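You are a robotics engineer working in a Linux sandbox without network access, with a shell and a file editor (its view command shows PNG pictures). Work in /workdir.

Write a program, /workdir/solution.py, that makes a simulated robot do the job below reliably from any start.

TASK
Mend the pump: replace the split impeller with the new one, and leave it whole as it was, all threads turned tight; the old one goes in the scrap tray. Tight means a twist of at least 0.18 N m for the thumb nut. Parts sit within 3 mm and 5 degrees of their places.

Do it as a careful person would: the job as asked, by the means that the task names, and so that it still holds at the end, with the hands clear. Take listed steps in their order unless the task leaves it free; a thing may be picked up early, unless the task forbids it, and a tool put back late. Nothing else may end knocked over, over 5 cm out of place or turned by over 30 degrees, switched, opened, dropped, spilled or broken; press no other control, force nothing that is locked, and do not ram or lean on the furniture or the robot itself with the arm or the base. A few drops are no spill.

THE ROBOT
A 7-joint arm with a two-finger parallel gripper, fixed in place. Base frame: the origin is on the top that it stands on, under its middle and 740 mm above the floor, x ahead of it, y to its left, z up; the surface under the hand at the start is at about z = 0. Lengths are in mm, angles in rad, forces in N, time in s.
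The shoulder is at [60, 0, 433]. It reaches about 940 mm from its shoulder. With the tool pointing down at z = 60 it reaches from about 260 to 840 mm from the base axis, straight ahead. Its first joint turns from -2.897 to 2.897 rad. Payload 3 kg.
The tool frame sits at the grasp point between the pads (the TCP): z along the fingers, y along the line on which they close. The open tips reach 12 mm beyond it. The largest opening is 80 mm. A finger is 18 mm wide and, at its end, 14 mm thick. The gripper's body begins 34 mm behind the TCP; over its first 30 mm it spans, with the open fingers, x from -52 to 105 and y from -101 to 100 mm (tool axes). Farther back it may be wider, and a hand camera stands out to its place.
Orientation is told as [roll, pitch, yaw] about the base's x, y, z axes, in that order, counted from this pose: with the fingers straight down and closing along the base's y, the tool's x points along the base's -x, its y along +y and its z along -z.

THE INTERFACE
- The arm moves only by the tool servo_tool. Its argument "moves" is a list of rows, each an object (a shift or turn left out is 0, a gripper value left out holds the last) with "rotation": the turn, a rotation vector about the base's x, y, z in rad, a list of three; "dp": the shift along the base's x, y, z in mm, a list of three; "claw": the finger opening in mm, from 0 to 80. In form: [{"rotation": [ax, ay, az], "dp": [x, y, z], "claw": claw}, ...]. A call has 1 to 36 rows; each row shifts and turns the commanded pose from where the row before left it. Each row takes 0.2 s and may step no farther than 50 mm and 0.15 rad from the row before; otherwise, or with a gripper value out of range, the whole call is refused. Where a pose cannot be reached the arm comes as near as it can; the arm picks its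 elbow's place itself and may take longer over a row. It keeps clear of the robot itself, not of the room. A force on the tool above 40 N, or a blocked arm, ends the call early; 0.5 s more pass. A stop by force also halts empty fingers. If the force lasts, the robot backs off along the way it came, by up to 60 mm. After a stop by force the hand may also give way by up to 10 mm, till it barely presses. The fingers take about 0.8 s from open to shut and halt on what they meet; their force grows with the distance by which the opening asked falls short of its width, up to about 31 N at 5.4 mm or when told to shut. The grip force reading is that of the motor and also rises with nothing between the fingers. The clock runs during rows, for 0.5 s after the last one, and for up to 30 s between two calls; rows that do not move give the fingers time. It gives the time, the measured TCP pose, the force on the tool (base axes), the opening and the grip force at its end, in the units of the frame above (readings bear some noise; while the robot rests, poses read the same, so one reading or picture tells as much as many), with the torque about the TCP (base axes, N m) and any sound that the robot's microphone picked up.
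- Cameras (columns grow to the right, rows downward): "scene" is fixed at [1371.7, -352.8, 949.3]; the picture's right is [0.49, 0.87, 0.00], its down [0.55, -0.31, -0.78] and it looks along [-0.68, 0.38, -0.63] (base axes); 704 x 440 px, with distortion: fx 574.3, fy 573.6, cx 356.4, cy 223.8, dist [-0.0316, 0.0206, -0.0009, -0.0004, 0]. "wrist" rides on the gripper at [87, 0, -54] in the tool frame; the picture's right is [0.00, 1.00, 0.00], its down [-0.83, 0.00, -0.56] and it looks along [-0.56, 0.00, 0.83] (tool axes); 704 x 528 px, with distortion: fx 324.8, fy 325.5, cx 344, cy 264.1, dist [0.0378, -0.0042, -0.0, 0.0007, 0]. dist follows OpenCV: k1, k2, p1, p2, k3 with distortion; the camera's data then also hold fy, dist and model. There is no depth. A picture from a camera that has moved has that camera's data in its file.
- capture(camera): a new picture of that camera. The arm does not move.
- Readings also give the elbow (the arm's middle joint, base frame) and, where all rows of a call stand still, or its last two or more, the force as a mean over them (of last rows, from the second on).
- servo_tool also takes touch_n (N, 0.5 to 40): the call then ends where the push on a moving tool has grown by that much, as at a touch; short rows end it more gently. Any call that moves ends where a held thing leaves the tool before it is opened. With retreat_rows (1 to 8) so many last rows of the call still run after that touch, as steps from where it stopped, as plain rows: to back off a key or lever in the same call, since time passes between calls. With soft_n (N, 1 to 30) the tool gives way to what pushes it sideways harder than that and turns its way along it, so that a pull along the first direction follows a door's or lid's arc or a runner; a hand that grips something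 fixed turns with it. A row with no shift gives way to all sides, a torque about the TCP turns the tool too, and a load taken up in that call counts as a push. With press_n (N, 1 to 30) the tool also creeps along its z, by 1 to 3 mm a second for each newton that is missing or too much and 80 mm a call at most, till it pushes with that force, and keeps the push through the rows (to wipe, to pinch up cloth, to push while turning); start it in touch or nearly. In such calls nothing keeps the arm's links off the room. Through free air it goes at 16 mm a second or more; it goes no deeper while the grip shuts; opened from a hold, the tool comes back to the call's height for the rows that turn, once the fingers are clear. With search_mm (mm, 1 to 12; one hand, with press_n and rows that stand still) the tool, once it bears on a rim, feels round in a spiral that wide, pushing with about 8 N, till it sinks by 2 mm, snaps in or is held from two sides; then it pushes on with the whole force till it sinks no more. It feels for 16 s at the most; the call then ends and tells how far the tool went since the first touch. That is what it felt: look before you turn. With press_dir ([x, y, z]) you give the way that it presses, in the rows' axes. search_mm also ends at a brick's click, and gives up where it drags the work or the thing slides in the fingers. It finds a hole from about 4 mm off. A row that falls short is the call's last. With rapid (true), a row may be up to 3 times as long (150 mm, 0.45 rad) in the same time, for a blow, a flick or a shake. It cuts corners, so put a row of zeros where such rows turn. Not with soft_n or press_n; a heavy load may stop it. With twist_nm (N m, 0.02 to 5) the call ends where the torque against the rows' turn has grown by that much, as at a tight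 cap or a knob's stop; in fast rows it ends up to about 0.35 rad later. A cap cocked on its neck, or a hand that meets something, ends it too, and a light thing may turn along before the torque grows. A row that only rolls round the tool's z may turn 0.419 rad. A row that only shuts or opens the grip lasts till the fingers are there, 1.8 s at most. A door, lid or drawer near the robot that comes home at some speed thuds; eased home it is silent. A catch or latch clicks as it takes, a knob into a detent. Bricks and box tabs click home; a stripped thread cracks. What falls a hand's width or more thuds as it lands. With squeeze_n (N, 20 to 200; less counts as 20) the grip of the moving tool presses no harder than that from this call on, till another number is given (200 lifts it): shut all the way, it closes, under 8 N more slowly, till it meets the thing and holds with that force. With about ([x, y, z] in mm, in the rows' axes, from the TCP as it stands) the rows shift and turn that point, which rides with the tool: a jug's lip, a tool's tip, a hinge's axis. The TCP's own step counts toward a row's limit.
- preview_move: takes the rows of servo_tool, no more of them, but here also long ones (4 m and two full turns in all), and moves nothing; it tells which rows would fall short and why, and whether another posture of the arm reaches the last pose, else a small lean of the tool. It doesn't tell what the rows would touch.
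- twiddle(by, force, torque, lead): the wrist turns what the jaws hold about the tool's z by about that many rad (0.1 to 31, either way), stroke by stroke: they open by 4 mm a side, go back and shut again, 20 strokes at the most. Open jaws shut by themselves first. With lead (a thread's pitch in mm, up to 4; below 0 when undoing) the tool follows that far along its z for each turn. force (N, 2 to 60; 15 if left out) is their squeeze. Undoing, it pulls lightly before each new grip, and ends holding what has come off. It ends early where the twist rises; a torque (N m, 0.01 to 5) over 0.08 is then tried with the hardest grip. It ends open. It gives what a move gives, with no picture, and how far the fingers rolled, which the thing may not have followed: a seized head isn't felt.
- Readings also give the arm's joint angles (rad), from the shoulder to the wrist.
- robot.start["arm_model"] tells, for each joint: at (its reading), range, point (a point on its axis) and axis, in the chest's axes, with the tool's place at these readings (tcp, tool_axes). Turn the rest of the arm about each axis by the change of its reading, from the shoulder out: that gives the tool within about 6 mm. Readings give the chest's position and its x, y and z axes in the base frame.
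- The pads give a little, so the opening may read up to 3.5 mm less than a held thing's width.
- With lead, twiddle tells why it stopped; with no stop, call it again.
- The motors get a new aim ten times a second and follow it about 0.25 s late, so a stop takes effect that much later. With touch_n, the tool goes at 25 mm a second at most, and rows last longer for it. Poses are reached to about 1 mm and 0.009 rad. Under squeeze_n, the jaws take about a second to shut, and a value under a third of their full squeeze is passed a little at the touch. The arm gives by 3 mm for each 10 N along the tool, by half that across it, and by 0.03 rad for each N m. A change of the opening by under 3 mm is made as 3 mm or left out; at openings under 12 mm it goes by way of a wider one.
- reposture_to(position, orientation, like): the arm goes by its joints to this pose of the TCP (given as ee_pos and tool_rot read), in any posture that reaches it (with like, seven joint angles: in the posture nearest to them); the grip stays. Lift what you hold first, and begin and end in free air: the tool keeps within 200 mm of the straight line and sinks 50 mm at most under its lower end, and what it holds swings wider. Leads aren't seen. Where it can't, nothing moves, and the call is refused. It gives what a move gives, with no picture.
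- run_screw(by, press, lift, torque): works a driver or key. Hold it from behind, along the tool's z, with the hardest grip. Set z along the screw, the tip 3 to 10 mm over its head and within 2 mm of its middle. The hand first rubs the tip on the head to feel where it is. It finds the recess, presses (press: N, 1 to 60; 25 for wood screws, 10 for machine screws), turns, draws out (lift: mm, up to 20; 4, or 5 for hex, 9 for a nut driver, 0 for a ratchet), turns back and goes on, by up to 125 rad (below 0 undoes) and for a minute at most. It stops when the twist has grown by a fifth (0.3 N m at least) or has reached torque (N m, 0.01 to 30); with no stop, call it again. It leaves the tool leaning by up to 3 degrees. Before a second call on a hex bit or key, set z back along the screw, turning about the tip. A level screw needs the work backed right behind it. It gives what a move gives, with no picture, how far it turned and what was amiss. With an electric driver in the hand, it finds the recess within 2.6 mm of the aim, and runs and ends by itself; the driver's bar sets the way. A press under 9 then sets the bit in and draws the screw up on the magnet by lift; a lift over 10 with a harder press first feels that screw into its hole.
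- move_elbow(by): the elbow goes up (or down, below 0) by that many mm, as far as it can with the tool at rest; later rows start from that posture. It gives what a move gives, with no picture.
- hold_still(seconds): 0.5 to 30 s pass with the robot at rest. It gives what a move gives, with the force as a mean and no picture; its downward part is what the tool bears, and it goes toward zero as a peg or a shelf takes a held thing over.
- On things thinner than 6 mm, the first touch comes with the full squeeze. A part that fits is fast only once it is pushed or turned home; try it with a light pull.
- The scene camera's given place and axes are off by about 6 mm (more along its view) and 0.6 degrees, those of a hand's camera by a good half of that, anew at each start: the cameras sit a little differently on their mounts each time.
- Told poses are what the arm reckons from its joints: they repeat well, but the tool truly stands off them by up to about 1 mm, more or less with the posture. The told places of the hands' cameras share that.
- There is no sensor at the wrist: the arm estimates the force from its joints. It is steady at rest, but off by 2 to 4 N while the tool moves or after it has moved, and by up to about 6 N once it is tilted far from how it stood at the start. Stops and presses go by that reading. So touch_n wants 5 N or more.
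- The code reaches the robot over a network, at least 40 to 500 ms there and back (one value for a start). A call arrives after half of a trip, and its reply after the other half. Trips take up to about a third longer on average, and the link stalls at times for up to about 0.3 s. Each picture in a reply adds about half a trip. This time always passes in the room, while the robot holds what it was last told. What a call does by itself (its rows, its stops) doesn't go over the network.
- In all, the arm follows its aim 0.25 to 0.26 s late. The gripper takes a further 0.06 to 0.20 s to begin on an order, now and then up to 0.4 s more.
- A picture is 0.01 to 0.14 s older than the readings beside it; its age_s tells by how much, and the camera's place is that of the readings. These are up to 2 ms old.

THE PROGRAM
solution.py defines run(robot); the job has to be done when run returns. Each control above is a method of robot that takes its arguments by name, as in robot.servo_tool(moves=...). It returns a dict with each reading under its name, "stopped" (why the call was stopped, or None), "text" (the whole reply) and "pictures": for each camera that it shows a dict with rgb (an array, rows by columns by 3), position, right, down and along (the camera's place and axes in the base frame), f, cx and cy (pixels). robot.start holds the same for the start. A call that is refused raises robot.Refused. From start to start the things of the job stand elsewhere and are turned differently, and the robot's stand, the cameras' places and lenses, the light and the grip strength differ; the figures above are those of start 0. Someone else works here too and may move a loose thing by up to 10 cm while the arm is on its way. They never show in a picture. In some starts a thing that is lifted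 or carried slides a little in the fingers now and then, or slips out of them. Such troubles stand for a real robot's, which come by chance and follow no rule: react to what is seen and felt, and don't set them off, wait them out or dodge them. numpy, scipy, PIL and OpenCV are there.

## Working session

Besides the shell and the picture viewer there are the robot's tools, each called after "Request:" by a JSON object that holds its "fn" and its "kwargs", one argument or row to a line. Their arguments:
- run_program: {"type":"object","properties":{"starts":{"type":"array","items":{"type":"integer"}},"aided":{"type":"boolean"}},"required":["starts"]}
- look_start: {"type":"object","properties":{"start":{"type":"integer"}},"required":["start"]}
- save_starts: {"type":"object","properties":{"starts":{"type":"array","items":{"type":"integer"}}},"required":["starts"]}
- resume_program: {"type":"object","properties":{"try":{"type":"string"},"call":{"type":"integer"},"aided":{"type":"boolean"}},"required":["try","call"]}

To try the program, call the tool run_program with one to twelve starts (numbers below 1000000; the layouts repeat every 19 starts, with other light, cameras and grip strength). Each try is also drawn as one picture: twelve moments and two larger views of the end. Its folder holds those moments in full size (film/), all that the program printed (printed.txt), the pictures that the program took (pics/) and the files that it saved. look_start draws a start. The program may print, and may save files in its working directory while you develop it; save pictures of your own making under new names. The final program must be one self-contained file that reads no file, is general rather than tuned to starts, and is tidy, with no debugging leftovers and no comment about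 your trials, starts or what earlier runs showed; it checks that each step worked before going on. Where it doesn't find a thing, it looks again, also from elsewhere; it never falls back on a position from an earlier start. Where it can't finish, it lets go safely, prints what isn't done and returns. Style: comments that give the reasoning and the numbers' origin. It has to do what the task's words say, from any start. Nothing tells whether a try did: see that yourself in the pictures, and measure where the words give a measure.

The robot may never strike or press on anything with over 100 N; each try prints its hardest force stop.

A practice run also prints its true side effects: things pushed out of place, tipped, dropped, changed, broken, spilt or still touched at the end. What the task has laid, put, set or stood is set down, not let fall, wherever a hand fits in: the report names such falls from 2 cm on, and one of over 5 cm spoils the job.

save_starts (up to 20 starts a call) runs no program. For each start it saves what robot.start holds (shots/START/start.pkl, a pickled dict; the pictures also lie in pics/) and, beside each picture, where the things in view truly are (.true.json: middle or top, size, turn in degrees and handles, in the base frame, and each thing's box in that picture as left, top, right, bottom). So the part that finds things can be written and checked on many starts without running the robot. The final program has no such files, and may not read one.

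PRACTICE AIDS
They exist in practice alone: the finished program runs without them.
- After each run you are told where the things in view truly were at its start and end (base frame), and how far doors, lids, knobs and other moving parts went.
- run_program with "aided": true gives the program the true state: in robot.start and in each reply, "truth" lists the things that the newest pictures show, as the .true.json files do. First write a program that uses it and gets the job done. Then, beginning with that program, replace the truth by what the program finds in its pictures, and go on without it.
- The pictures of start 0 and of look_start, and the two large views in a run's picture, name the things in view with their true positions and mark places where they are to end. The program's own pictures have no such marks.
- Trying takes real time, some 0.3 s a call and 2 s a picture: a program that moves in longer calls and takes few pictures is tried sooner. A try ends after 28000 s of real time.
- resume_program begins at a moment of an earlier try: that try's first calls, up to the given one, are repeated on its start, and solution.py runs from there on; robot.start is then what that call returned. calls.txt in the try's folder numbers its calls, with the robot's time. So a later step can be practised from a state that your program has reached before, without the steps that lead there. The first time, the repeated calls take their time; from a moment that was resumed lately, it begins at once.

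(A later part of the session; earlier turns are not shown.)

```bash
cd /workdir && cat src/50_bench.py
```

```text
# --------------------------------------------------------------------------
# What is where
# --------------------------------------------------------------------------

Grasp = namedtuple('Grasp', 'pose width')  # the tool's pose in a part's frame, and the part's width there
SPARE = 17.0  # the fingers open this much wider than what they take
RADIUS = np.linalg.norm(PLAN[..., :2] - SHOULDER[:2], axis=2)  # of each cell from the shoulder


class Thing:
    """Something loose. It looks the same after a turn by `period` (0: by any angle)."""

    def __init__(self, name, shape, colour, period):
        self.name, self.shape, self.colour, self.period = name, shape, colour, period
        self.skin, self.corners = shape.skin(4), shape.corners()
        size = np.ptp(self.corners, axis=0)
        self.radius, self.middle = size[:2].mean() / 2, np.array([0, 0, size[2] / 2])
        self.pose, self.lost = None, True  # while it is lost, the pose tells where to start looking

    def rested(self, T, place):
        """T shifted so that the thing rests on this place."""
        return shifted(T, place - np.r_[apply(T, self.middle)[:2], apply(T, self.corners)[:, 2].min()])

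    def lies(self, tilt=0, floor=0.0):
        """Poses in which it rests on a floor at the origin, tilted by so many degrees in any direction."""
        flat = tilt in (0, 180)
        spins = np.arange(0, max(self.period, 1e-3), (12 if flat else 30) * DEG)
        return [self.rested(upright(yaw=yaw * DEG) @ pose(turn=(0, tilt * DEG, 0)) @ upright(yaw=spin), (0, 0, floor))
                for spin in spins for yaw in ([0] if flat else range(0, 360, 20))]


class Part(Thing):
    """A part of the pump. `seat` is its place in the pump's frame, and `entry` how far above that it comes
    off its studs or shaft. It is taken by its `head`, or by its `foot` when it lies upside down: each is
    the TCP's height on it and its width there. `ways` are the hand's usual yaws on it, in degrees."""

    def __init__(self, name, shape, colour, period, seat, entry, head, foot, ways=range(0, 360, 30)):
        super().__init__(name, shape, colour, period)
        self.seat, self.entry, self.head, self.foot, self.ways = seat, entry, head, foot, ways

    def grasps(self, pitch=0.0, turns=(0,), backs=(0,)):
        """Grasps with the hand pitched to either side about the line between its pads,
        turned off the usual ways by `turns` and drawn back by `backs`."""
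        height, width = self.foot
        if pitch < 100 * DEG:  # the tips' lowest corner stays as high as in a straight grasp
            height, width = self.head[0] + 9.5 * np.sin(pitch) - 12 * (1 - np.cos(pitch)), self.head[1]
        return [Grasp(upright(z=height, yaw=(way + turn) * DEG) @ FINGERS_DOWN @ pose(turn=(0, side, 0))
                      @ upright(z=-back), width)
                for way in self.ways for turn in turns for side in {pitch, -pitch} for back in backs]

    def allows(self, grasp):
        """Whether the hand can shut there without meeting the rest of the part."""
        hand = fingers(grasp.width) + fingers(grasp.width + SPARE) + PALM
        return hand.distance(apply(inverse(grasp.pose), self.skin)).min() > 0.2


class Bench:
    """The robot's picture of the table, and the looking and moving that keep it true."""

    def __init__(self, robot):
        self.robot, self.arm = robot, Arm(robot)
        self.mount, self.wood = np.eye(4), None  # the hand camera's seat, and the table's tone in it
        self.pump = self.leaflet = None
        self.bare = self.top = None  # the cells of PLAN that are free, and those on the table
        self.crowding = None  # for each cell, how much room the hand lacks there to turn freely
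        self.fixed = STAND.skin(12)  # points on all that is to stay where it is
        self.held = self.in_hand = None
        # The fingertips reach 12 mm past the TCP. Each grip keeps them just clear of what lies below:
        # the cover's pipe (nuts), the cover's disc, the motor's top (chamber) and the vanes.
        self.nuts = [Part('thumb nut', NUT, RED, 0, stud @ upright(z=102), 12.5, (29.5, 26), (2, 17.2))
                     for stud in STUDS]
        self.cover = Part('inlet cover', COVER, CREAM, np.pi, upright(z=96), 18.5, (20, 26.5), (1, 52),
                          (15, 45, 75, 195, 225, 255))
        self.chamber = Part('pump chamber', CHAMBER, GREY, 2 * np.pi, upright(z=70), 44.5, (22, 52), (4, 52),
                            (20, 45, 200, 225))
        self.old, self.new = (Part(name, impeller(colour), colour, 60 * DEG, upright(z=73), 13.4, (26.6, 14), (1, 36))
                              for name, colour in (('split impeller', BROWN), ('new impeller', PALE)))
        self.tray = Thing('scrap tray', TRAY, DARK, np.pi)
        self.things = self.nuts + [self.cover, self.chamber, self.old, self.new, self.tray]

    # ---- what is known

    def placed(self, without=None):
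        return [thing for thing in self.things if not thing.lost and thing not in (without, self.held)]

    def load(self):
        """The held part's shape in the tool's frame."""
        return self.held.shape.at(self.in_hand) if self.held else NOTHING

    def known(self, without=None):
        """The shapes of all that is known, where it is."""
        shapes = [thing.shape.at(thing.pose) for thing in self.placed(without)] + [MOTOR.at(self.pump)]
        if self.leaflet is not None:
            shapes.append(LEAFLET.at(self.leaflet))
        if self.held is not without:
            shapes.append(self.load().at(self.arm.tool))
        return sum(shapes, NOTHING)

    def obstacles(self, without=None):
        return np.vstack([self.fixed] + [apply(thing.pose, thing.skin) for thing in self.placed(without)])

    def is_on_pump(self, thing):
        return gap(thing.pose, self.pump) < 65 and thing.pose[2, 3] > 55

    def off_seat(self, part):
        """The part's pose, told from its seat."""
        return inverse(self.pump @ part.seat) @ part.pose

    def is_home(self, part):
        """Within the 3 mm and 5 degrees asked for, less what the pictures may be off. (Too low it can only seem.)"""
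        off = self.off_seat(part)
        spin = abs(wrap(yaw_of(off), part.period)) if part.period else 0
        return np.hypot(*off[:2, 3]) < 2.3 and -3 < off[2, 3] < 2 and max(tilt_of(off), spin) < 4 * DEG

    def is_in_tray(self, thing):
        x, y, z = apply(inverse(self.tray.pose) @ thing.pose, thing.middle)
        return abs(x) < 52 and abs(y) < 37 and z < 28

    # ---- getting about

    def station(self, place):
        """The bearing of the nearest place over which the hand can turn freely."""
        cost = np.linalg.norm(PLAN[..., :2] - place[:2], axis=2) + 30 * self.crowding
        return bearing(PLAN[np.unravel_index(cost.argmin(), cost.shape)])

    def routes(self, start, goal):
        """Ways up, across and down, the lowest first. The hand turns as it goes, or else only out in the open."""
        for height in np.arange(np.clip(max(start[2, 3], goal[2, 3]), 100, 400), 420, 20):
            ends = [raised(T, height - T[2, 3]) for T in (start, goal)]
            yield [start, *ends, goal]
            stops = [tool_at(*self.station(T[:3, 3]), *stance(T)[2:]) for T in ends]
            if max(map(gap, ends, stops)) > 20:
                yield [start, ends[0], *stops, ends[1], goal]

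    def travel(self, goal):
        """Go to the goal by the first route that leaves 8 mm of extra room all the way, even if the load
        slides down by 7 mm. Across, hand and load stay above anything loose (a cotton reel is 56 mm
        tall), wherever it has been moved to. A load goes at 100 mm/s: should it slip out, it lands near by."""
        start, points, load = self.arm.tool, self.obstacles(), self.load() + self.load().at(upright(z=7))
        rated = []
        for route in self.routes(start, goal):
            legs = list(map(between, route, route[1:]))
            room = min(clearance(T, self.arm.opening, points, load) for T in sum(legs[1:-1], [route[1]]))
            rated.append((room, legs))
            if room > 8:
                break
        room, legs = max(rated, key=lambda route: route[0])
        if room < min(CRAMPED, clearance(start, self.arm.opening, points)):
            raise Trouble('there is no free way for the hand')
        self.arm.follow(*legs, stride=20 if self.held else 40)

    def look(self, hiding=NOTHING):
        """A picture of the hand's camera. Until its seat is known, the fingers may show 2.5 mm off."""
        picture = self.robot.capture(camera='wrist')['pictures']['wrist']
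        hand = fingers(self.arm.opening, 2.5 if self.pump is None else 1.5) + hiding
        view = View(picture, hand.at(self.arm.tool), self.mount, self.wood)
        if self.wood is not None:
            self.wood = view.wood
        return view

    def look_round(self, place, height):
        """Four pictures, a quarter turn of the hand apart; from higher up if the hand has no room to turn."""
        twists, points, (radius, direction) = [-1.55, 0.0, 1.57, 3.1], self.obstacles(), self.station(place)
        if twist_of(self.arm.tool) > TWIST_MIDDLE:
            twists.reverse()
        while height < HIGH and any(clearance(tool_at(radius, direction, height, twist), self.arm.opening, points,
                                              self.load()) < 10 for twist in np.arange(0, 6.3, 0.3)):
            height += 20
        views = []
        for twist in twists:
            self.travel(tool_at(radius, direction, height, twist))
            views.append(self.look(self.load()))
        return views

    # ---- the first look over the table

    def map_table(self, views):
        """The hand sweeps 125 mm as it turns. It needs that and some more from the robot's
        stand, and from the table's edge, where a wall may stand."""
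        self.bare, self.top = bare_table(views)
        room = np.minimum(ndimage.distance_transform_edt(self.top) * CELL, STAND.distance(PLAN + (0, 0, 50)))
        self.crowding = np.maximum(150 - room, 0) + np.abs(RADIUS - RADIUS.clip(NEAR, FAR))

    def stations(self):
        """Places 300 mm apart all over the table, as far as the arm reaches; the nearest first."""
        places = PLAN[::60, ::60][(self.top & (RADIUS > 200) & (RADIUS < 850))[::60, ::60]]
        return sorted(places, key=lambda place: np.linalg.norm(place - self.arm.tool[:3, 3]))

    def survey(self):
        """Find the pump, settle the camera's seat on it, and map the table."""
        arm, pictures = self.arm, self.robot.start['pictures']
        first = [View(pictures['scene']), View(pictures['wrist'], fingers(arm.opening, 2.5).at(arm.tool))]
        self.map_table(first)
        hints = [bearing(T[:3, 3]) for score, T in pump_guesses(first)[:1] if score > 0.35]
        # 70 mm off the pump's axis, so that these views and the near ones don't all turn about one line.
        hints = [tool_at(radius + (70 if radius < 470 else -70), direction, 0, 0)[:3, 3] for radius, direction in hints]
        for place in hints + self.stations():
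            views = self.look_round(place, HIGH)
            if any(score > 0.25 and self.calibrate([guess], views, np.geomspace(30, 2, 24))
                   for score, guess in pump_guesses(views)[:4]):
                self.wood = np.median([view.wood for view in views], axis=0)
                views += self.look_round(self.pump[:3, 3], 215)
                # Only the outlet and the arrow tell the pump's front from its back.
                if self.calibrate([self.pump, self.pump @ upright(yaw=np.pi)], views, np.geomspace(10, 1.5, 12)):
                    break
        else:
            raise Trouble('the pump was not found')
        for part in self.nuts + [self.cover, self.chamber, self.old]:
            part.pose, part.lost = self.pump @ part.seat, False
        newest = views
        for place in self.stations() + [None]:
            self.map_table(views)
            if self.leaflet is None:
                self.leaflet = find_leaflet(views, self.bare, self.top)
            missing = [thing for thing in (self.tray, self.new) if thing.lost and not self.spot(thing, newest)]
            if not missing:
                break
            if place is None:
                raise Trouble(f'the {missing[0].name} was not found')
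            newest = self.look_round(place, HIGH)
            views = views + newest
        self.fixed = np.vstack([self.fixed, clutter(views, self.known() + STAND + ARM_FOOT), MOTOR.at(self.pump).skin(4)]
                               + ([] if self.leaflet is None else [LEAFLET.at(self.leaflet).skin(7)]))

    def calibrate(self, guesses, views, reaches):
        """Fit the whole pump and the camera's seat together. The seat is said to be off by some 3 mm
        (more along the view) and 0.3 degrees. A true fit finds 0.7 to 0.9 of the edges, a false one under 0.6."""
        fits = [fit(WHOLE_PUMP, T, (6, 6, 0.7, 0.002, 0.002, 0.08), views, reaches=reaches,
                    mount_spread=(2, 2, 4, 0.005, 0.005, 0.005)) for T in guesses]
        T, found, mount = max(fits, key=lambda item: item[1])
        if found > 0.62:
            self.pump, self.mount = T, self.mount @ mount
            for view in views:
                view.camera = view.camera @ mount
        return found > 0.62

    # ---- finding things again

    def guesses(self, thing, views, known, fallen):
        """Likely poses of a thing, each with the spread of its fit. What has fallen may lie any way up
        (leaning on an edge, on its side, on its rim and head, on its head), on the pump too."""
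        tall = Shape([solid for solid in known.solids if solid.colour not in (BLUE, DARK)])  # all but plate and tray
        standing = outline_guesses(thing, thing.lies(), 0.7, self.top, views, known, tall)
        guesses = [(score, T, (4, 4, 0.7, 0.01, 0.01, 0.15)) for score, T in standing[:6]]
        if not fallen:
            return guesses
        alike = Shape([solid for solid in known.solids if solid.colour in (thing.colour, PALE)])
        over_pump = np.linalg.norm(PLAN - self.pump[:3, 3], axis=2) < 55
        floors = [(3, 4, self.top, tall), (thing.seat[2, 3], 12, over_pump, alike), (STUD_TIP, 12, over_pump, alike)]
        for floor, spread, area, blind in floors:
            for tilt in (0, 25, 80, 140, 180):
                found = outline_guesses(thing, thing.lies(tilt, floor), spread, area, views, known, blind)
                guesses += [(score, T, (4, 4, spread, 0.15, 0.15, 0.15)) for score, T in found[:3]]
        guesses = sorted(guesses, key=lambda item: -item[0])[:24]
        return guesses + [(0.7, raised(self.pump @ thing.seat @ upright(yaw=spin), lift), (3, 3, 5, 0.1, 0.1, 0.15))
                          for lift in np.arange(0, thing.entry + 1, 6)
                          for spin in (np.arange(3) * 20 * DEG if 0 < thing.period < 2 else [0])]

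    def spot(self, thing, views, fallen=False):
        """Search these views for a thing. A guess is rated by its outline, its edges and its colour together."""
        known, merit, best = self.known(thing), 0.0, None
        for score, T, spread in self.guesses(thing, views, known, fallen):
            T, found, _ = fit(thing.shape, T, spread, views, known, (8, 6, 4, 3, 2, 1.5), pose(apply(T, thing.middle)))
            rating = found ** 2 * np.sqrt(score * colour_match(thing.shape.at(T), views, known))
            if rating > merit and apply(T, thing.corners)[:, 2].min() > -5:  # nothing reaches into the table
                merit, best = rating, T
        if merit < 0.13:  # the thing itself rates 0.15 to 0.6, look-alikes 0.11 at most
            return False
        if thing.pose is not None and thing.period:  # of the poses that look alike, keep the nearest to the last
            off = yaw_of(inverse(thing.pose) @ best)
            best = best @ upright(yaw=wrap(off, thing.period) - off)
        thing.pose, thing.lost = levelled(best) if tilt_of(best) < 3 * DEG else best, False
        return True

    def search(self, thing):
        """Look for a lost thing round the place where it was last, then from higher up, then all over the
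        table. Other things near it are looked over as well: one of them may have been moved or hit."""
        places = 2 * [thing.pose[:3, 3]] + self.stations()
        for k, place in enumerate(places):
            try:
                views = self.look_round(place, HIGH if k else 180)
            except Trouble:
                continue
            if self.spot(thing, views, fallen=thing is not self.tray):
                for other in self.placed(thing):
                    if gap(other.pose, self.arm.tool) < 200 and other.pose[2, 3] < 20:
                        self.sight(other, views)
                return
        raise Trouble(f'the {thing.name} cannot be found')

    def match(self, thing, views, guesses, spread, axes=None):
        """Fit a thing from each guess till one fits well. Returns the best pose, or None.
        Little is asked of its colour, because a near view may show mostly sheen."""
        others, best = self.known(thing), (0.0, None)
        for guess in guesses:
            T, found, _ = fit(thing.shape, guess, spread, views, others, (10, 7, 5, 3, 2, 1.5), axes)
            if thing in (self.old, self.new):  # the fit may have caught the wrong side of a vane, 6 degrees off
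                T, found, _ = max((fit(thing.shape, T @ upright(yaw=spin * DEG), spread, views, others, (3, 2, 1.5), axes)
                                   for spin in (0, -6, 6)), key=lambda item: item[1])
            if found > best[0] and colour_match(thing.shape.at(T), views, others) > 0.08:
                best = found, T
            if best[0] > 0.62:
                break
        return best[1] if best[0] > 0.42 else None

    def refit_pump(self, views):
        """The arm's told pose is off by up to 1 mm, and differently in each posture. So the pump is placed
        anew in each near picture, along with what sits on it."""
        riders = [thing for thing in self.placed() if self.is_on_pump(thing)]
        shape = sum((thing.shape.at(inverse(self.pump) @ thing.pose) for thing in riders), MOTOR)
        T, found, _ = fit(shape, self.pump, (1, 1, 0.4, 0.001, 0.001, 0.008), views,
                          self.load().at(self.arm.tool), (5, 4, 3, 2, 1.5))
        if found > 0.4:
            for thing in riders:
                thing.pose = levelled(T) @ inverse(self.pump) @ thing.pose
            self.pump = levelled(T)

    def sight(self, thing, views):
        """Update the pose of a thing that ought to be in these near views. False if it isn't there."""
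        if self.is_on_pump(thing):
            self.refit_pump(views)
            if self.is_home(thing):
                return True
        standing = tilt_of(thing.pose) < 3 * DEG
        spread = (3, 3, 0.2, 1e-3, 1e-3, 0.1) if standing else (3, 3, 0.5, 0.05, 0.05, 0.1)
        guesses = [shifted(thing.pose, (x, y, 0)) for x, y in ((0, 0), (4, 0), (-4, 0), (0, 4), (0, -4))]
        T = self.match(thing, views, guesses, spread, pose(apply(thing.pose, thing.middle)))
        if T is not None:
            thing.pose = levelled(T) if standing else T
        return T is not None or self.spot(thing, views)

    def sight_held(self, view):
        """Update the held part's pose in the hand. It stays midway between the pads, but may have slid along
        them, spun, or swung about the line between them. A swing under 3 degrees is within the fit's error."""
        tool, part = self.arm.tool, self.held
        changes = [((0, 0, 0), 0, 0), ((0, 0, 5), 0, 0), ((4, 0, 0), 0, 0), ((-4, 0, 0), 0, 0), ((0, 0, 10), 0, 0),
                   *(((0, 0, 2), swing, 0) for swing in (0.17, -0.17, 0.35, -0.35)),
                   *(((0, 0, 2), 0, spin) for spin in (0.2, -0.2, 0.4, -0.4) if part.period)]
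        guesses = [tool @ pose(shift, (0, swing, 0)) @ self.in_hand @ upright(yaw=spin) for shift, swing, spin in changes]
        T = self.match(part, [view], guesses, (2, 0.7, 3, 0.002, 0.05, 0.05), tool)
        if T is None:
            raise Trouble(f'the {part.name} cannot be made out in the hand')
        swing = turn_of(inverse(tool) @ T @ inverse(self.in_hand))[1]
        if abs(swing) < 3 * DEG:
            T, _, _ = fit(part.shape, tool @ pose(turn=(0, -swing, 0)) @ inverse(tool) @ T,
                          (0.5, 0.5, 1, 1e-3, 1e-3, 0.02), [view], self.known(part), (4, 3, 2, 1.5), tool)
        self.in_hand = inverse(tool) @ T
```

```bash
cd /workdir && cat src/60_job.py
```

```text
# --------------------------------------------------------------------------
# Handling the parts
# --------------------------------------------------------------------------

HOVER = 45.0  # from so high above its grip, the hand sees a whole part ahead of the fingers
TIGHT = 0.2  # N m: the 0.18 asked for, and the error of the idle reading


class Hands(Bench):
    """Taking, carrying and putting down. Each step raises Trouble if it did not work."""

    def __init__(self, robot):
        super().__init__(robot)
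        self.width = 26.0  # of the part that is being handled, where the fingers take it

    # ---- choosing poses

    def room_at(self, tool, width, points):
        """The room for the open hand to go down to this pose; far below zero if the arm can't reach it."""
        room = 12.0 if within_reach(tool) else -100.0
        for up in (0, HOVER / 2):
            if room > CRAMPED:
                room = min(room, clearance(raised(tool, up), width + SPARE, points))
        return room

    def roomiest(self, groups, points, allowed=lambda choice: True):
        """`groups` are lists of (choice, tool pose, width), the most wanted list first. Returns the best choice
        of the first list in which the hand has its room; failing that, the least cramped of all; or None."""
        twist, cramped = twist_of(self.arm.tool), []
        for group in groups:
            rated = [(self.room_at(tool, width, points), choice, tool) for choice, tool, width in group]
            rated = [option for option in rated if option[0] > CRAMPED and allowed(option[1])]
            for room, choice, tool in sorted(rated, key=lambda o: abs(twist_of(o[2]) - twist) - o[0])[:8]:
                if room > 0 and self.arm.can_reach(tool):
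                    return choice
            cramped += [option for option in rated if option[0] <= 0]
        cramped.sort(key=lambda option: -option[0])
        return next((choice for _, choice, tool in cramped[:8] if self.arm.can_reach(tool)), None)

    def choose_grasp(self, part, goals):
        """A straight grasp that also suits one of the poses that the part is to go to, if there is one. Else
        the hand is pitched as little as gets it to the part, which may stand in a corner or have fallen over."""
        points, tilt = self.obstacles(part), tilt_of(part.pose)

        def lists():
            for wanted in (4, 0):
                yield [grasp for grasp in part.grasps()
                       if any(self.room_at(goal @ grasp.pose, grasp.width, points) > wanted for goal in goals)]
            yield part.grasps()
            for pitch in np.arange(0, 181, 5) * DEG:
                if abs(pitch - tilt) < 55 * DEG:
                    yield part.grasps(pitch, range(-15, 15, 5), (0, 3, 6) if tilt > 45 * DEG else (0,))

        groups = ([(grasp, part.pose @ grasp.pose, grasp.width) for grasp in grasps] for grasps in lists())
        grasp = self.roomiest(groups, points, part.allows)
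        if grasp is None:
            raise Trouble(f'there is no room to take the {part.name}')
        return grasp

    def choose_goal(self, lists):
        """Of these lists of poses for the held part, the pose that suits the hand best, or None."""
        groups = ([(goal, goal @ inverse(self.in_hand), self.width) for goal in goals] for goals in lists)
        return self.roomiest(groups, self.obstacles())

    def choose_place(self, part, places):
        """A pose for the held part on one of these places: upright if the hand can manage, else as nearly so as
        it can. Let go like that, the part either rocks onto its foot or falls over and is easier to right."""
        def tilted(angle):
            return inverse(self.in_hand) @ pose(turn=(0, angle, 0)) @ self.in_hand

        goal = self.choose_goal([part.rested(upright(yaw=yaw * DEG) @ tilted(side * DEG), place)
                                 for yaw in range(0, 360, 20) for side in {angle, -angle}]
                                for angle in range(0, 130, 5) for place in places)
        if goal is None:
            raise Trouble(f'there is no room to put the {part.name} down')
        return goal

    def free_spots(self):
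        """Places to set a part aside, best first: near the pump, in easy reach, well clear of all
        else, and where the hand can turn freely."""
        taken = ~self.bare
        for thing in self.placed():
            cells = np.rint((apply(thing.pose, thing.skin)[:, 1::-1] - PLAN[0, 0, :2]) / CELL).astype(int)
            taken[tuple(cells.clip(0, len(PLAN) - 1).T)] = True
        room = ndimage.distance_transform_edt(~taken) * CELL
        cost = (np.linalg.norm(PLAN - self.pump[:3, 3], axis=2) + 6 * np.maximum(85 - room, 0)
                + 2 * self.crowding + 2 * np.maximum(RADIUS - 620, 0))
        if self.leaflet is not None:
            cost += 2 * np.maximum(150 - LEAFLET.at(self.leaflet).distance(PLAN), 0)
        cost[(room < 60) | (RADIUS < NEAR) | (RADIUS > FAR)] = np.inf  # the chamber's ears reach 49 mm out
        spots = []
        while len(spots) < 5 and np.isfinite(cost.min()):
            spots.append(PLAN[np.unravel_index(cost.argmin(), cost.shape)])
            cost[np.linalg.norm(PLAN - spots[-1], axis=2) < 70] = np.inf
        return spots

    # ---- taking

    def holds(self):
        """The pads give, so the opening reads up to 3.5 mm less than the part is wide."""
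        return -4.5 < self.arm.opening - self.width < 2.5

    def check_grip(self, part):
        if not self.holds():
            raise Trouble(f'the {part.name} is not between the fingers')

    def reach(self, part, choose):
        """Bring the open fingers round the part, in the grasp that choose() gives. The part is looked at from
        above and again between the fingers, because someone may have moved it meanwhile."""
        arm = self.arm
        for _ in range(4):
            before, (grasp, self.width) = part.pose, choose()
            arm.grip(self.width + SPARE)
            self.travel(raised(part.pose @ grasp, HOVER))
            if not self.sight(part, [self.look()]):
                break
            if gap(before, part.pose) > 6:
                continue
            arm.trim(kept_out(raised(part.pose @ grasp, HOVER - 15)))
            before = part.pose
            if arm.feel(part.pose @ grasp, stride=4) > 3 or not self.sight(part, [self.look()]) or gap(before, part.pose) > 4:
                break
            return arm.trim(part.pose @ grasp)
        raise Trouble(f'the fingers did not get round the {part.name}')

    def pick(self, part, goals):
        """Take a part and lift it, feeling for a snag till it is off its studs or shaft."""
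        arm = self.arm
        self.reach(part, lambda: self.choose_grasp(part, goals))
        arm.grip(0)
        self.check_grip(part)
        rise = max(part.entry + 6 - self.off_seat(part)[2, 3], 10) if self.is_on_pump(part) else 10
        self.held, self.in_hand = part, inverse(arm.tool) @ part.pose
        if arm.feel(raised(arm.tool, rise), stride=4, touch=16) > 4 and self.holds():
            self.let_go(part)
            raise Trouble(f'the {part.name} does not come up')
        self.check_grip(part)

    # ---- putting down

    def carry(self, part, goal, above):
        """Bring the held part over the goal, and see how it now sits in the hand."""
        self.travel(raised(goal, above) @ inverse(self.in_hand))
        self.check_grip(part)
        view = self.look()
        self.sight_held(view)
        return view

    def let_go(self, part):
        """Take the push off the part, open, rise, and look at it."""
        arm = self.arm
        part.pose, self.held = arm.tool @ self.in_hand, None
        arm.run([{'dp': [0, 0, 1.0]}, {'claw': self.width + SPARE}])
        arm.rise(HOVER)
        return [self.look()]

    def set_down(self, part, place):
        """Lower the held part onto the place below it, 1.5 mm farther than it should take, so that it can't drop."""
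        arm, goal = self.arm, self.choose_place(part, [place])
        tool = goal @ inverse(self.in_hand)
        arm.follow(between(arm.tool, raised(tool, arm.tool[2, 3] - tool[2, 3])), [raised(tool, 14)], stride=20)
        arm.feel(raised(tool, -1.5))
        self.check_grip(part)
        views = self.let_go(part)
        if tilt_of(goal) < 20 * DEG:
            part.pose = part.rested(levelled(goal), place)
        if not self.sight(part, views):
            raise Trouble(f'the {part.name} is not where it was put')
        return views

    def place_under(self, part, goal):
        return np.r_[apply(goal, part.middle)[:2], apply(goal, part.corners)[:, 2].min()]

    def is_clear(self, place, radius, colour, view):
        """Whether the floor round a place shows nothing but its own colour, but for specks of 200 mm^2 in all."""
        cells = PLAN[np.linalg.norm(PLAN[..., :2] - place[:2], axis=2) < radius] + (0, 0, place[2])
        return (looks_of(colour, cells, [view], self.load().at(self.arm.tool)) < 0.1).sum() * CELL ** 2 < 200

    def park(self, part):
        """Set the held part down on a free spot, having seen that nothing has been moved onto it."""
        for _ in range(4):
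            goal = self.choose_place(part, self.free_spots())
            place = self.place_under(part, goal)
            if self.is_clear(place, 50, WOOD, self.carry(part, goal, 70)):
                return self.set_down(part, place)
            self.bare[np.linalg.norm(PLAN - place, axis=2) < 50] = False
        raise Trouble(f'there is no free place for the {part.name}')

    def scrap(self, part):
        """Set the held part down in the tray, as near to its middle as the arm reaches."""
        tray = self.tray
        for _ in range(4):
            if tray.lost:
                self.search(tray)
            before = tray.pose
            # These keep an impeller 10 mm off the tray's walls.
            places = [(x, y, TRAY_FLOOR) for x in (0, -15, 15, -30, 30) for y in (0, -15, 15)]
            goal = self.choose_place(part, apply(before, sorted(places, key=np.linalg.norm)))
            view, place = self.carry(part, goal, 70), self.place_under(part, goal)
            tray.lost = not self.sight(tray, [view]) or not self.is_clear(place, 25, DARK, view)
            if not tray.lost and gap(before, tray.pose) < 6:
                if not (self.sight(tray, self.set_down(part, place)) and self.is_in_tray(part)):
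                    tray.lost = True
                    raise Trouble(f'the {part.name} is not in the tray')
                return
        raise Trouble('the tray is not where it was seen')

    # ---- fitting

    def seats(self, part):
        """Where a part may sit. An impeller has six like ways; all else goes back just as it was."""
        return [self.pump @ part.seat @ upright(yaw=k * part.period) for k in range(6 if part is self.new else 1)]

    def offer(self, part, seat):
        """Line the held part up just over its studs or shaft; `seat` is in the pump's frame. Part and
        pump are seen in one picture, so what is wrong with the camera's place drops out."""
        arm = self.arm
        view = self.carry(part, self.pump @ seat, part.entry + 12)
        for _ in range(4):
            self.refit_pump([view])
            goal = raised(self.pump @ seat, part.entry + 4) @ inverse(self.in_hand)
            if lean_of(goal) > 6 * DEG:
                raise Trouble(f'the {part.name} has swung in the fingers')
            far = gap(goal, arm.tool) > 1.5 or np.linalg.norm(turn_of(goal @ inverse(arm.tool))) > 0.025
            arm.trim(goal)
            if not far:
                break
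            view = self.look()
            self.sight_held(view)

    def check_home(self, part, seat, views):
        """See that a part which has been let go sits on its seat."""
        part.pose = self.pump @ seat
        self.refit_pump(views)
        guesses = [raised(self.pump @ seat, lift) for lift in (0, 4, 8)]
        T = self.match(part, views, guesses, (0.3, 0.3, 2, 0.005, 0.005, 0.05))
        if T is not None:
            part.pose = T
        if T is None or not self.is_home(part):
            raise Trouble(f'the {part.name} is not on its seat')

    def seat(self, part, seat):
        """Lower the held part over its studs or shaft. If it catches, lift it and line it up anew."""
        arm = self.arm
        for _ in range(3):
            self.offer(part, seat)
            short = arm.feel(raised(self.pump @ seat, -1.5) @ inverse(self.in_hand), touch=14)
            self.check_grip(part)
            if short < 4.5:
                return self.check_home(part, seat, self.let_go(part))
            arm.feel(raised(self.pump @ seat, part.entry + 7) @ inverse(self.in_hand), stride=4, touch=16)
        raise Trouble(f'the {part.name} does not go home')

    # ---- threads

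    def hand_at_nut(self, nut, lift, twist):
        """The tool on the nut's stud, with the nut `lift` above its seat."""
        seat = self.pump @ nut.seat
        return tool_at(*bearing(seat[:3, 3]), seat[2, 3] + lift + nut.head[0], twist)

    def swing(self, nut):
        """The two twists between which the hand swings at this nut: half a turn, or less if room is short."""
        points, twists = self.obstacles(nut), TWIST_MIDDLE + np.arange(-11, 12) * 0.2
        rooms = np.array([self.room_at(self.hand_at_nut(nut, 0, twist), nut.head[1], points) for twist in twists])
        for steps in (16, 12, 8, 5):
            k = max(range(len(twists) - steps),
                    key=lambda k: rooms[k:k + steps + 1].min() - 0.1 * abs(twists[k] + 0.1 * steps - TWIST_MIDDLE))
            if rooms[k:k + steps + 1].min() > CRAMPED:
                return twists[k], twists[k + steps]
        raise Trouble('there is no room to turn the thumb nut')

    def reach_nut(self, nut, twist):
        """Bring the open fingers round a nut on its stud. Returns how far it is above its seat."""
        lift = max(self.off_seat(nut)[2, 3], 0)
        self.reach(nut, lambda: Grasp(inverse(nut.pose) @ self.hand_at_nut(nut, lift, twist), nut.head[1]))
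        return lift

    def stroke(self, nut, lift, start, end):
        """Open, swing to `start`, take hold and turn to `end`, following the thread. Returns the nut's new lift."""
        arm, travel, height = self.arm, (end - start) * LEAD, np.clip(lift, 0, THREAD)
        twist = twist_of(arm.tool)
        if abs(start - twist) > 0.1:
            arm.roll(start - twist, first=[{'claw': self.width + SPARE}])
        arm.roll(end - start, travel, rows_along([arm.tool, self.hand_at_nut(nut, height, start)]) + [{'claw': 0}])
        self.check_grip(nut)
        nut.pose = raised(self.pump @ nut.seat, np.clip(lift + travel, 0, THREAD))
        return lift + travel

    def unscrew(self, nut):
        """Turn the nut off its stud and lift it. A light pull shows whether it is free."""
        arm, (start, end) = self.arm, self.swing(nut)
        lift = self.reach_nut(nut, start)
        while lift < 3 * THREAD:
            lift = self.stroke(nut, lift, start, end)
            if lift > THREAD + 0.2 * PITCH:
                before = arm.tool
                if arm.feel(raised(before, 6), stride=2) < 2:
                    self.held, self.in_hand = nut, inverse(self.hand_at_nut(nut, THREAD, end)) @ nut.pose
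                    arm.feel(raised(arm.tool, 8), stride=4, touch=16)
                    return self.check_grip(nut)
                arm.feel(before)  # back down before the fingers open, in case it was free after all
        raise Trouble('the thumb nut does not come off')

    def screw_on(self, nut):
        """Start the held nut on its stud, turning it about its own axis under a light push, and tighten it."""
        arm, (end, start) = self.arm, self.swing(nut)
        yaw = yaw_of(inverse(self.pump @ nut.seat) @ self.hand_at_nut(nut, 0, start) @ self.in_hand)
        seat = nut.seat @ upright(yaw=yaw)
        self.offer(nut, seat)
        arm.feel(raised(self.pump @ seat, THREAD - 2) @ inverse(self.in_hand), stride=2)
        self.check_grip(nut)
        axis = apply(arm.tool @ self.in_hand, (0, 0, nut.head[0])) - arm.tool[:3, 3]
        arm.roll(end - twist_of(arm.tool), step=0.14, press_n=7, about=list(axis))
        self.check_grip(nut)
        nut.pose, self.held = arm.tool @ self.in_hand, None
        self.tighten(nut, THREAD + (end - start) * LEAD)

    def tighten(self, nut, lift):
        """Run the nut between the fingers down from `lift` above its seat, and turn it tight.

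        Near the seat it goes in steps of 0.15 rad, with a torque reading after each: for a quarter turn past
        the seat at least, and till the mean of the last eight passes TIGHT (one alone scatters by 0.1 N m).
        From the seat on, the torque rises by 0.4 N m a rad till the pads slip on the knob, at about 0.4 N m,
        which spares the thread. (A stop by twist_nm would let the hand spring back and undo the nut a little.)"""
        arm, (end, start) = self.arm, self.swing(nut)
        arm.grip(self.width + SPARE)
        arm.trim(self.hand_at_nut(nut, lift, twist_of(arm.tool)))
        idle, torques, step = arm.idle_torque(), [], 0.15
        while lift > (start - end) * LEAD:
            lift = self.stroke(nut, lift, start, end)
        lift = self.stroke(nut, lift, start, start - step)
        while lift > -PITCH / 4 or np.mean(torques[-8:]) < TIGHT:
            if lift < -3 * PITCH:
                raise Trouble('the thumb nut does not get tight')
            if twist_of(arm.tool) < end + step:
                lift = self.stroke(nut, lift, start, start - step)
            arm.roll(-step)
            lift -= step * LEAD
            torques.append(arm.torque - idle)
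        self.check_grip(nut)
        arm.grip(self.width + SPARE)
        arm.rise(HOVER)
        self.check_home(nut, nut.seat, [self.look()])


# --------------------------------------------------------------------------
# The job
# --------------------------------------------------------------------------

class Job(Hands):
    """Each step starts from how things stand, so after a mishap it can simply be tried again."""

    def take(self, part, goals=()):
        if self.held is part:
            return
        off = self.off_seat(part)
        if part in self.nuts and np.hypot(*off[:2, 3]) < 3 and abs(off[2, 3]) < THREAD + 1:
            self.unscrew(part)
        else:
            self.pick(part, goals)

    def take_off(self, part):
        if self.held is part or self.is_on_pump(part):
            self.take(part)
            self.park(part)

    def throw_out(self, part):
        """One that has slipped and fallen into the tray stays there."""
        if self.held is part or not self.is_in_tray(part):
            self.take(part)
            self.scrap(part)

    def put_on(self, part):
        """A part that could only be had with the hand pitched is first set down where there is room to take it straight."""
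        if self.held is not part and self.is_home(part):
            if part in self.nuts:
                self.tighten(part, self.reach_nut(part, self.swing(part)[1]))
            return
        for _ in range(4):
            self.take(part, [] if part in self.nuts else self.seats(part))
            if lean_of(self.in_hand) < 5 * DEG:
                if part in self.nuts:
                    return self.screw_on(part)
                goal = self.choose_goal([self.seats(part)])
                if goal is not None:
                    return self.seat(part, inverse(self.pump) @ goal)
            self.park(part)
        raise Trouble(f'the {part.name} cannot be held so that it fits')

    def back_off(self, part):
        """After a mishap: get clear. Unless the part is still in the hand, it has to be looked for."""
        arm = self.arm
        if self.held and not self.holds():
            part.pose, self.held = arm.tool @ self.in_hand, None
        if not self.held:
            part.lost = True
            arm.grip(max(arm.opening, self.width + SPARE))
        arm.feel(kept_out(raised(arm.tool, np.clip(180 - arm.tool[2, 3], 1, 70))), stride=5, touch=20)

    def persist(self, step, part):
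        for tries_left in reversed(range(12)):
            if part.lost:
                self.search(part)
            try:
                return step(part)
            except Trouble:
                self.back_off(part)
                if not tries_left:
                    raise

    def inspect(self):
        """A last look at the pump, from all round."""
        views = self.look_round(self.pump[:3, 3], 215)
        for part in [self.chamber, self.cover] + self.nuts:
            self.check_home(part, part.seat, views)

    def leave(self):
        """Put down what is still held, and take the hand well clear."""
        try:
            if self.held:
                self.park(self.held)
        finally:
            self.arm.rise(max(300 - self.arm.tool[2, 3], 0))

    def mend(self):
        """The steps of the leaflet, in its order."""
        steps = ([('find the pump, the new impeller and the tray', self.survey)]
                 + [(f'take off the {part.name}', self.persist, self.take_off, part)
                    for part in self.nuts + [self.cover, self.chamber]]
                 + [('put the split impeller in the tray', self.persist, self.throw_out, self.old)]
                 + [(f'fit the {part.name}', self.persist, self.put_on, part)
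                    for part in [self.new, self.chamber, self.cover] + self.nuts]
                 + [('see that the pump is whole', self.inspect)])
        for k, (_, step, *arguments) in enumerate(steps):
            try:
                step(*arguments)
            except Trouble as trouble:
                print(f'Stopped, because {trouble}. Not done:', '; '.join(name for name, *_ in steps[k:]))
                return
        print('The pump is mended.')


def run(robot):
    job = Job(robot)
    job.mend()
    try:
        job.leave()
    except Trouble as trouble:
        print(f'Not done: put down the last part, because {trouble}')
```

```bash
cd /workdir && cat src/90_dev.py; cat dev/state.py; cat dev/tr.sh; cat dev/mkresume.py; cat dev/sub.py; cat build.sh; ls runs | tail -30
```

```text
# ======================= DEVELOPMENT LOGGING ONLY =======================
import pickle, time, traceback, functools
_L = open('log.txt', 'w'); _S = dict(depth=0, n=0, truth=[], job=None, calls=0, time=0)
np.set_printoptions(precision=2, suppress=True, linewidth=250)
def _log(*a): print('  ' * _S['depth'] + ' '.join(str(x) for x in a), file=_L, flush=True)
def _p(T): return 'None' if T is None else f"{T[:3,3].round(1)} yaw {yaw_of(T)/DEG:.1f} tilt {tilt_of(T)/DEG:.1f}"
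def _short(a):
    if isinstance(a, Thing): return a.name
    if isinstance(a, Grasp): return f'{_p(a.pose)} w {a.width}'
    if isinstance(a, np.ndarray) and a.shape == (4, 4): return _p(a)
    if isinstance(a, (float, np.floating)): return f'{a:.2f}'
    if isinstance(a, (list, tuple)): return '(' + ','.join(_short(x) for x in a[:3]) + ')' if len(a) < 4 else f'[{len(a)}]'
    if isinstance(a, (int, str, bool, np.bool_, type(None))): return str(a)
    return '.'
def _trace(cls, name, quiet=False):
    f = getattr(cls, name)
    @functools.wraps(f)
    def g(self, *a, **k):
        if not quiet: _log(f'{name}({", ".join(_short(x) for x in a)}) call {_S["calls"]} t {_S["time"]}')
        _S['depth'] += 1
        try: r = f(self, *a, **k)
        except Trouble as e:
            if not getattr(e, 'told', 0): _log('!! TROUBLE', e); e.told = 1; print('!', name, str(e)[:75])
            raise
        finally: _S['depth'] -= 1
        if quiet: _log(f'{name}({", ".join(_short(x) for x in a[:1])}) ->', _short(r))
        return r
    setattr(cls, name, g)
for _n in 'survey search reach pick carry let_go set_down park scrap offer check_home seat unscrew screw_on tighten take_off throw_out put_on back_off inspect leave'.split(): _trace(Job, _n)
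for _n in 'stroke match choose_goal choose_grasp swing calibrate is_clear'.split(): _trace(Job, _n, True)
_fit = fit
def fit(shape, guess, spread, views, *a, **k):
    r = _fit(shape, guess, spread, views, *a, **k)
    if not _S.get('finding'): _log(f'~fit {r[1]:.2f} moved {(r[0]-guess)[:3,3].round(1)} {(turn_of(r[0]@inverse(guess))/DEG).round(1)}')
    return r
_spot = Bench.spot
def _spot2(self, thing, views, fallen=False):
    _S['finding'] = 1; t = time.process_time(); r = _spot(self, thing, views, fallen); _S['finding'] = 0
    _log(f'SPOT {thing.name} views {len(views)} fallen {fallen} ->', r, _p(thing.pose) if r else '', f'cpu {time.process_time()-t:.1f}',
         *[f"| T {x['centre']} yaw {x['yaw']} tilt {x.get('tilt')}" for x in _S['truth'] or [] if x['name'] == thing.name and 'centre' in x]); return r
Bench.spot = _spot2
_look = Bench.look
def _look2(self, *a):
    v = _look(self, *a); _S['n'] += 1
    pic = dict(_S['pic']); ok, png = cv2.imencode('.png', pic.pop('rgb'))
    pickle.dump(dict(pic=pic, png=png, tool=self.arm.tool, w=self.arm.opening, mount=self.mount, wood=self.wood, truth=_S['truth'], pump=self.pump, leaflet=self.leaflet,
                     things=[(t.name, t.pose, t.lost) for t in self.things], held=self.things.index(self.held) if self.held else None, in_hand=self.in_hand), open(f'v{_S["n"]:03d}.pkl', 'wb'))
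    tcp = self.arm.tool[:3, 3]
    near = sorted([t for t in _S['truth'] or [] if 'centre' in t], key=lambda t: np.linalg.norm(np.array(t['centre']) - tcp))[:1]
    _log(f'LOOK {_S["n"]} (call {_S["calls"]})', *[f"T: {t['name']} {t['centre'][:2]} z {t.get('foot_top_z')} yaw {t['yaw']} tilt {t.get('tilt')}" for t in near])
    return v
Bench.look = _look2
_held = Bench.sight_held
def _held2(self, view):
    a = self.in_hand; r = _held(self, view); b = self.in_hand
    _log('IN HAND', b[:3, 3].round(1), 'change', (b - a)[:3, 3].round(1), (turn_of(b @ inverse(a)) / DEG).round(1)); return r
Bench.sight_held = _held2
DROPS = 3
_follow = Arm.follow
_rng = np.random.default_rng()
_travel = Bench.travel
def _travel2(self, goal):
    _S['job'] = self; _S['armed'] = bool(self.held) and _S.get('drops', 0) < DROPS and _rng.random() < 0.3
    try: return _travel(self, goal)
    finally: _S['armed'] = False
def _follow2(self, *legs, stride=40.0):
    if _S.get('armed') and len(legs) >= 3:
        _S['armed'] = False; _S['drops'] = _S.get('drops', 0) + 1
        poses = [self.tool] + [p for leg in legs for p in leg]; rows = rows_along(poses, stride)
        k = int(_rng.integers(1, len(rows) + 1)); self.run(rows[:k] + [STILL, STILL])
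        self.run([{'claw': self.opening + 6}]); self.run([{'claw': 0}, STILL, STILL, STILL])
        _log('TEST DROP', _S['job'].held.name, 'at', self.tool[:3, 3]); print('TEST DROP', _S['job'].held.name, self.tool[:3, 3].round())
        raise Trouble('test drop')
    return _follow(self, *legs, stride=stride)
Bench.travel, Arm.follow = _travel2, _follow2
class _Robot:
    def __init__(self, robot): self.r, self.start, self.Refused = robot, robot.start, robot.Refused
    def __getattr__(self, name):
        def f(**k):
            o = getattr(self.r, name)(**k); _S['calls'] += 1
            if name == 'capture': _S['pic'] = o['pictures'][k['camera']]; _S['truth'] = o.get('truth'); return o
            if name == 'preview_move': _log('preview', o['text'][:100].replace('\n', ' ')); return o
            _S['time'] = o['time']; rows = k.get('moves', [])
            d = sum((np.array(r.get('dp', (0, 0, 0)), float) for r in rows), np.zeros(3))
            extra = [l for l in o['text'].split('\n') if l.startswith(('out of reach', 'heard', 'stopped')) or ':' not in l or 'search' in l or 'felt' in l]
            _log(f'>{_S["calls"]}', name if name != 'servo_tool' else '', len(rows), d.round(1), {a: b for a, b in k.items() if a != 'moves'} or '', '->', o['ee_pos'], o['tool_rot'], 'w', o['grip_width'], 'F', o['contact_force'], 'Mz', o['moment'][2],
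                 'q3', o['joint angles'][2], 'q7', o['joint angles'][6], *['## ' + e[:150] for e in extra])
            return o
        return f
_run = run
def run(robot):
    t = time.process_time()
    try: _run(_Robot(robot))
    except Exception: _log(traceback.format_exc()); print(traceback.format_exc()[-600:])
    _log('cpu', time.process_time() - t)
exec(open('/workdir/dev/load.py').read())
import pickle, glob
np.set_printoptions(precision=2, suppress=True, linewidth=200)
NEW = False
def rec(run, n):
    global NEW; NEW = int(run[:3]) > 21
    return pickle.load(open(f'/workdir/runs/{run}/v{n:03d}.pkl', 'rb'))
def count(run): return len(glob.glob(f'/workdir/runs/{run}/v*.pkl'))
def view_of(d, mount=None, wood='own'):
    pic = dict(d['pic']); pic['rgb'] = cv2.imdecode(d['png'], 1)
    v = View(pic, fingers(d['w'], spare=2.5).at(d['tool']), d['mount'] if mount is None else mount, d['wood'] if isinstance(wood, str) else wood)
    v.rgb = pic['rgb']; return v
class _FakeRobot:
    start = dict(tool_rot=[0, 0, 0], ee_pos=[500, 0, 300], grip_width=80, moment=[0, 0, 0], **{'joint angles': [0] * 7})
def set_state(job, d):
    job.arm.tool, job.arm.opening, job.mount, job.wood, job.pump, job.leaflet = d['tool'], d['w'], d['mount'], d['wood'], d['pump'], d['leaflet']
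    for t, (_, p, o) in zip(job.things, d['things']): t.pose, t.lost = p, (o if d.get('v2', True) and NEW else p is None)
    job.held = None if d['held'] is None else job.things[d['held']]; job.in_hand = d['in_hand']
def job_at(run, n, survey=True):
    job = Job(_FakeRobot())
    if survey:
        first = next(k for k in range(9, 40) if rec(run, k)['things'][0][1] is not None)
        d = rec(run, first); set_state(job, d)
        views = job.views = [view_of(rec(run, k), d['mount']) for k in range(first - 8, first)]
        job.map_table(views)
        job.clutter = clutter(views, job.known() + STAND + ARM_FOOT)
        job.fixed = np.vstack([job.fixed, job.clutter, MOTOR.at(job.pump).skin(4)] + ([] if job.leaflet is None else [LEAFLET.at(job.leaflet).skin(7)]))
    set_state(job, rec(run, n)); return job
def P(T): return 'None' if T is None else f"{T[:3,3].round(1)} yaw {yaw_of(T)/DEG:.1f} tilt {tilt_of(T)/DEG:.1f}"
def draw(view, shape=None, others=NOTHING, at=None, size=90, scale=4):
    img = view.rgb; c = view.size // 2 if at is None else view.project(np.array(at, float)).astype(int)
    M = np.float32([[scale, 0, scale * (size - c[0])], [0, scale, scale * (size - c[1])]])
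    out = cv2.warpAffine(img, M, (2 * size * scale, 2 * size * scale), flags=cv2.INTER_CUBIC)
    if shape is not None:
        pts, _ = shape.curves(view.eye); pts = pts[~(shape + others + view.hand).hides(view.eye, pts)]
        for u, v in view.project(pts): cv2.circle(out, (int(round(scale * (u - c[0] + size))), int(round(scale * (v - c[1] + size)))), 1, (0, 255, 0), -1)
    return out
def save(imgs, cols=None):
    cols = cols or len(imgs); imgs = imgs + [imgs[0] * 0] * (-len(imgs) % cols)
    cv2.imwrite('/workdir/dev/m.png', np.vstack([np.hstack(imgs[k:k + cols]) for k in range(0, len(imgs), cols)])[..., ::-1])
#!/bin/bash
# tr.sh run occurrence before after
f=/workdir/runs/$1/log.txt; n=$(grep -n "TROUBLE\|TEST DROP" $f | sed -n ${2}p | cut -d: -f1); sed -n "$((n-$3)),$((n+$4))p" $f | sed 's/^ *//; s/ Mz .* q7 [-0-9.]*//' | cut -c1-${W:-190}
"""mkresume.py run n 'statements' : solution.py that restores the state of LOOK n and runs statements with job."""
import sys, zlib, base64, re
exec(open('/workdir/dev/state.py').read())
run_, n = sys.argv[1], int(sys.argv[2]); job = job_at(run_, n)
st = dict(mount=job.mount, wood=job.wood, pump=job.pump, leaflet=job.leaflet, bare=job.bare, top=job.top, crowding=job.crowding.astype(np.float32), fixed=job.fixed.astype(np.float32), in_hand=job.in_hand)
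st = dict(st=st, things=[(t.pose, t.lost) for t in job.things], held=job.things.index(job.held) if job.held else None)
blob = base64.b64encode(zlib.compress(pickle.dumps(st))).decode()
src = ''.join(open(f).read() for f in sorted(glob.glob('/workdir/src/*.py')))
src += f'''
import zlib, base64
def _run(robot):
    job = Job(robot); d = pickle.loads(zlib.decompress(base64.b64decode({blob!r})))
    job.__dict__.update(d['st'])
    for t, (p, l) in zip(job.things, d['things']): t.pose, t.lost = p, l
    job.held = None if d['held'] is None else job.things[d['held']]
    if job.held: job.width = job.held.head[1]
    exec({sys.argv[3]!r}, globals(), dict(job=job, arm=job.arm, robot=robot))
'''
open('/workdir/solution.py', 'w').write(src)
print(re.search(rf'LOOK {n} \(call (\d+)\)', open(f'/workdir/runs/{run_}/log.txt').read()).group(0), len(src))
def sub(p, *pairs):
    s=open(p).read()
    for a,b in pairs:
        assert s.count(a)==1,(p,a,s.count(a))
        s=s.replace(a,b)
    open(p,'w').write(s)
#!/bin/sh
cd /workdir
if [ "$1" = final ]; then cat src/[1-8]*.py > solution.py; else cat src/*.py > solution.py; fi
python3 -m py_compile solution.py && wc -l solution.py; rm -rf __pycache__; date
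024_start25
024_start38
024_start39
024_start7
024_start8
025_start15
026_start40
026_start41
026_start42
026_start43
026_start45
026_start46
026_start47
026_start48
026_start49
026_start50
026_start52
026_start53
027_start54
027_start55
027_start56
027_start57
027_start58
027_start59
027_start60
027_start61
027_start62
027_start63
027_start64
027_start65
```

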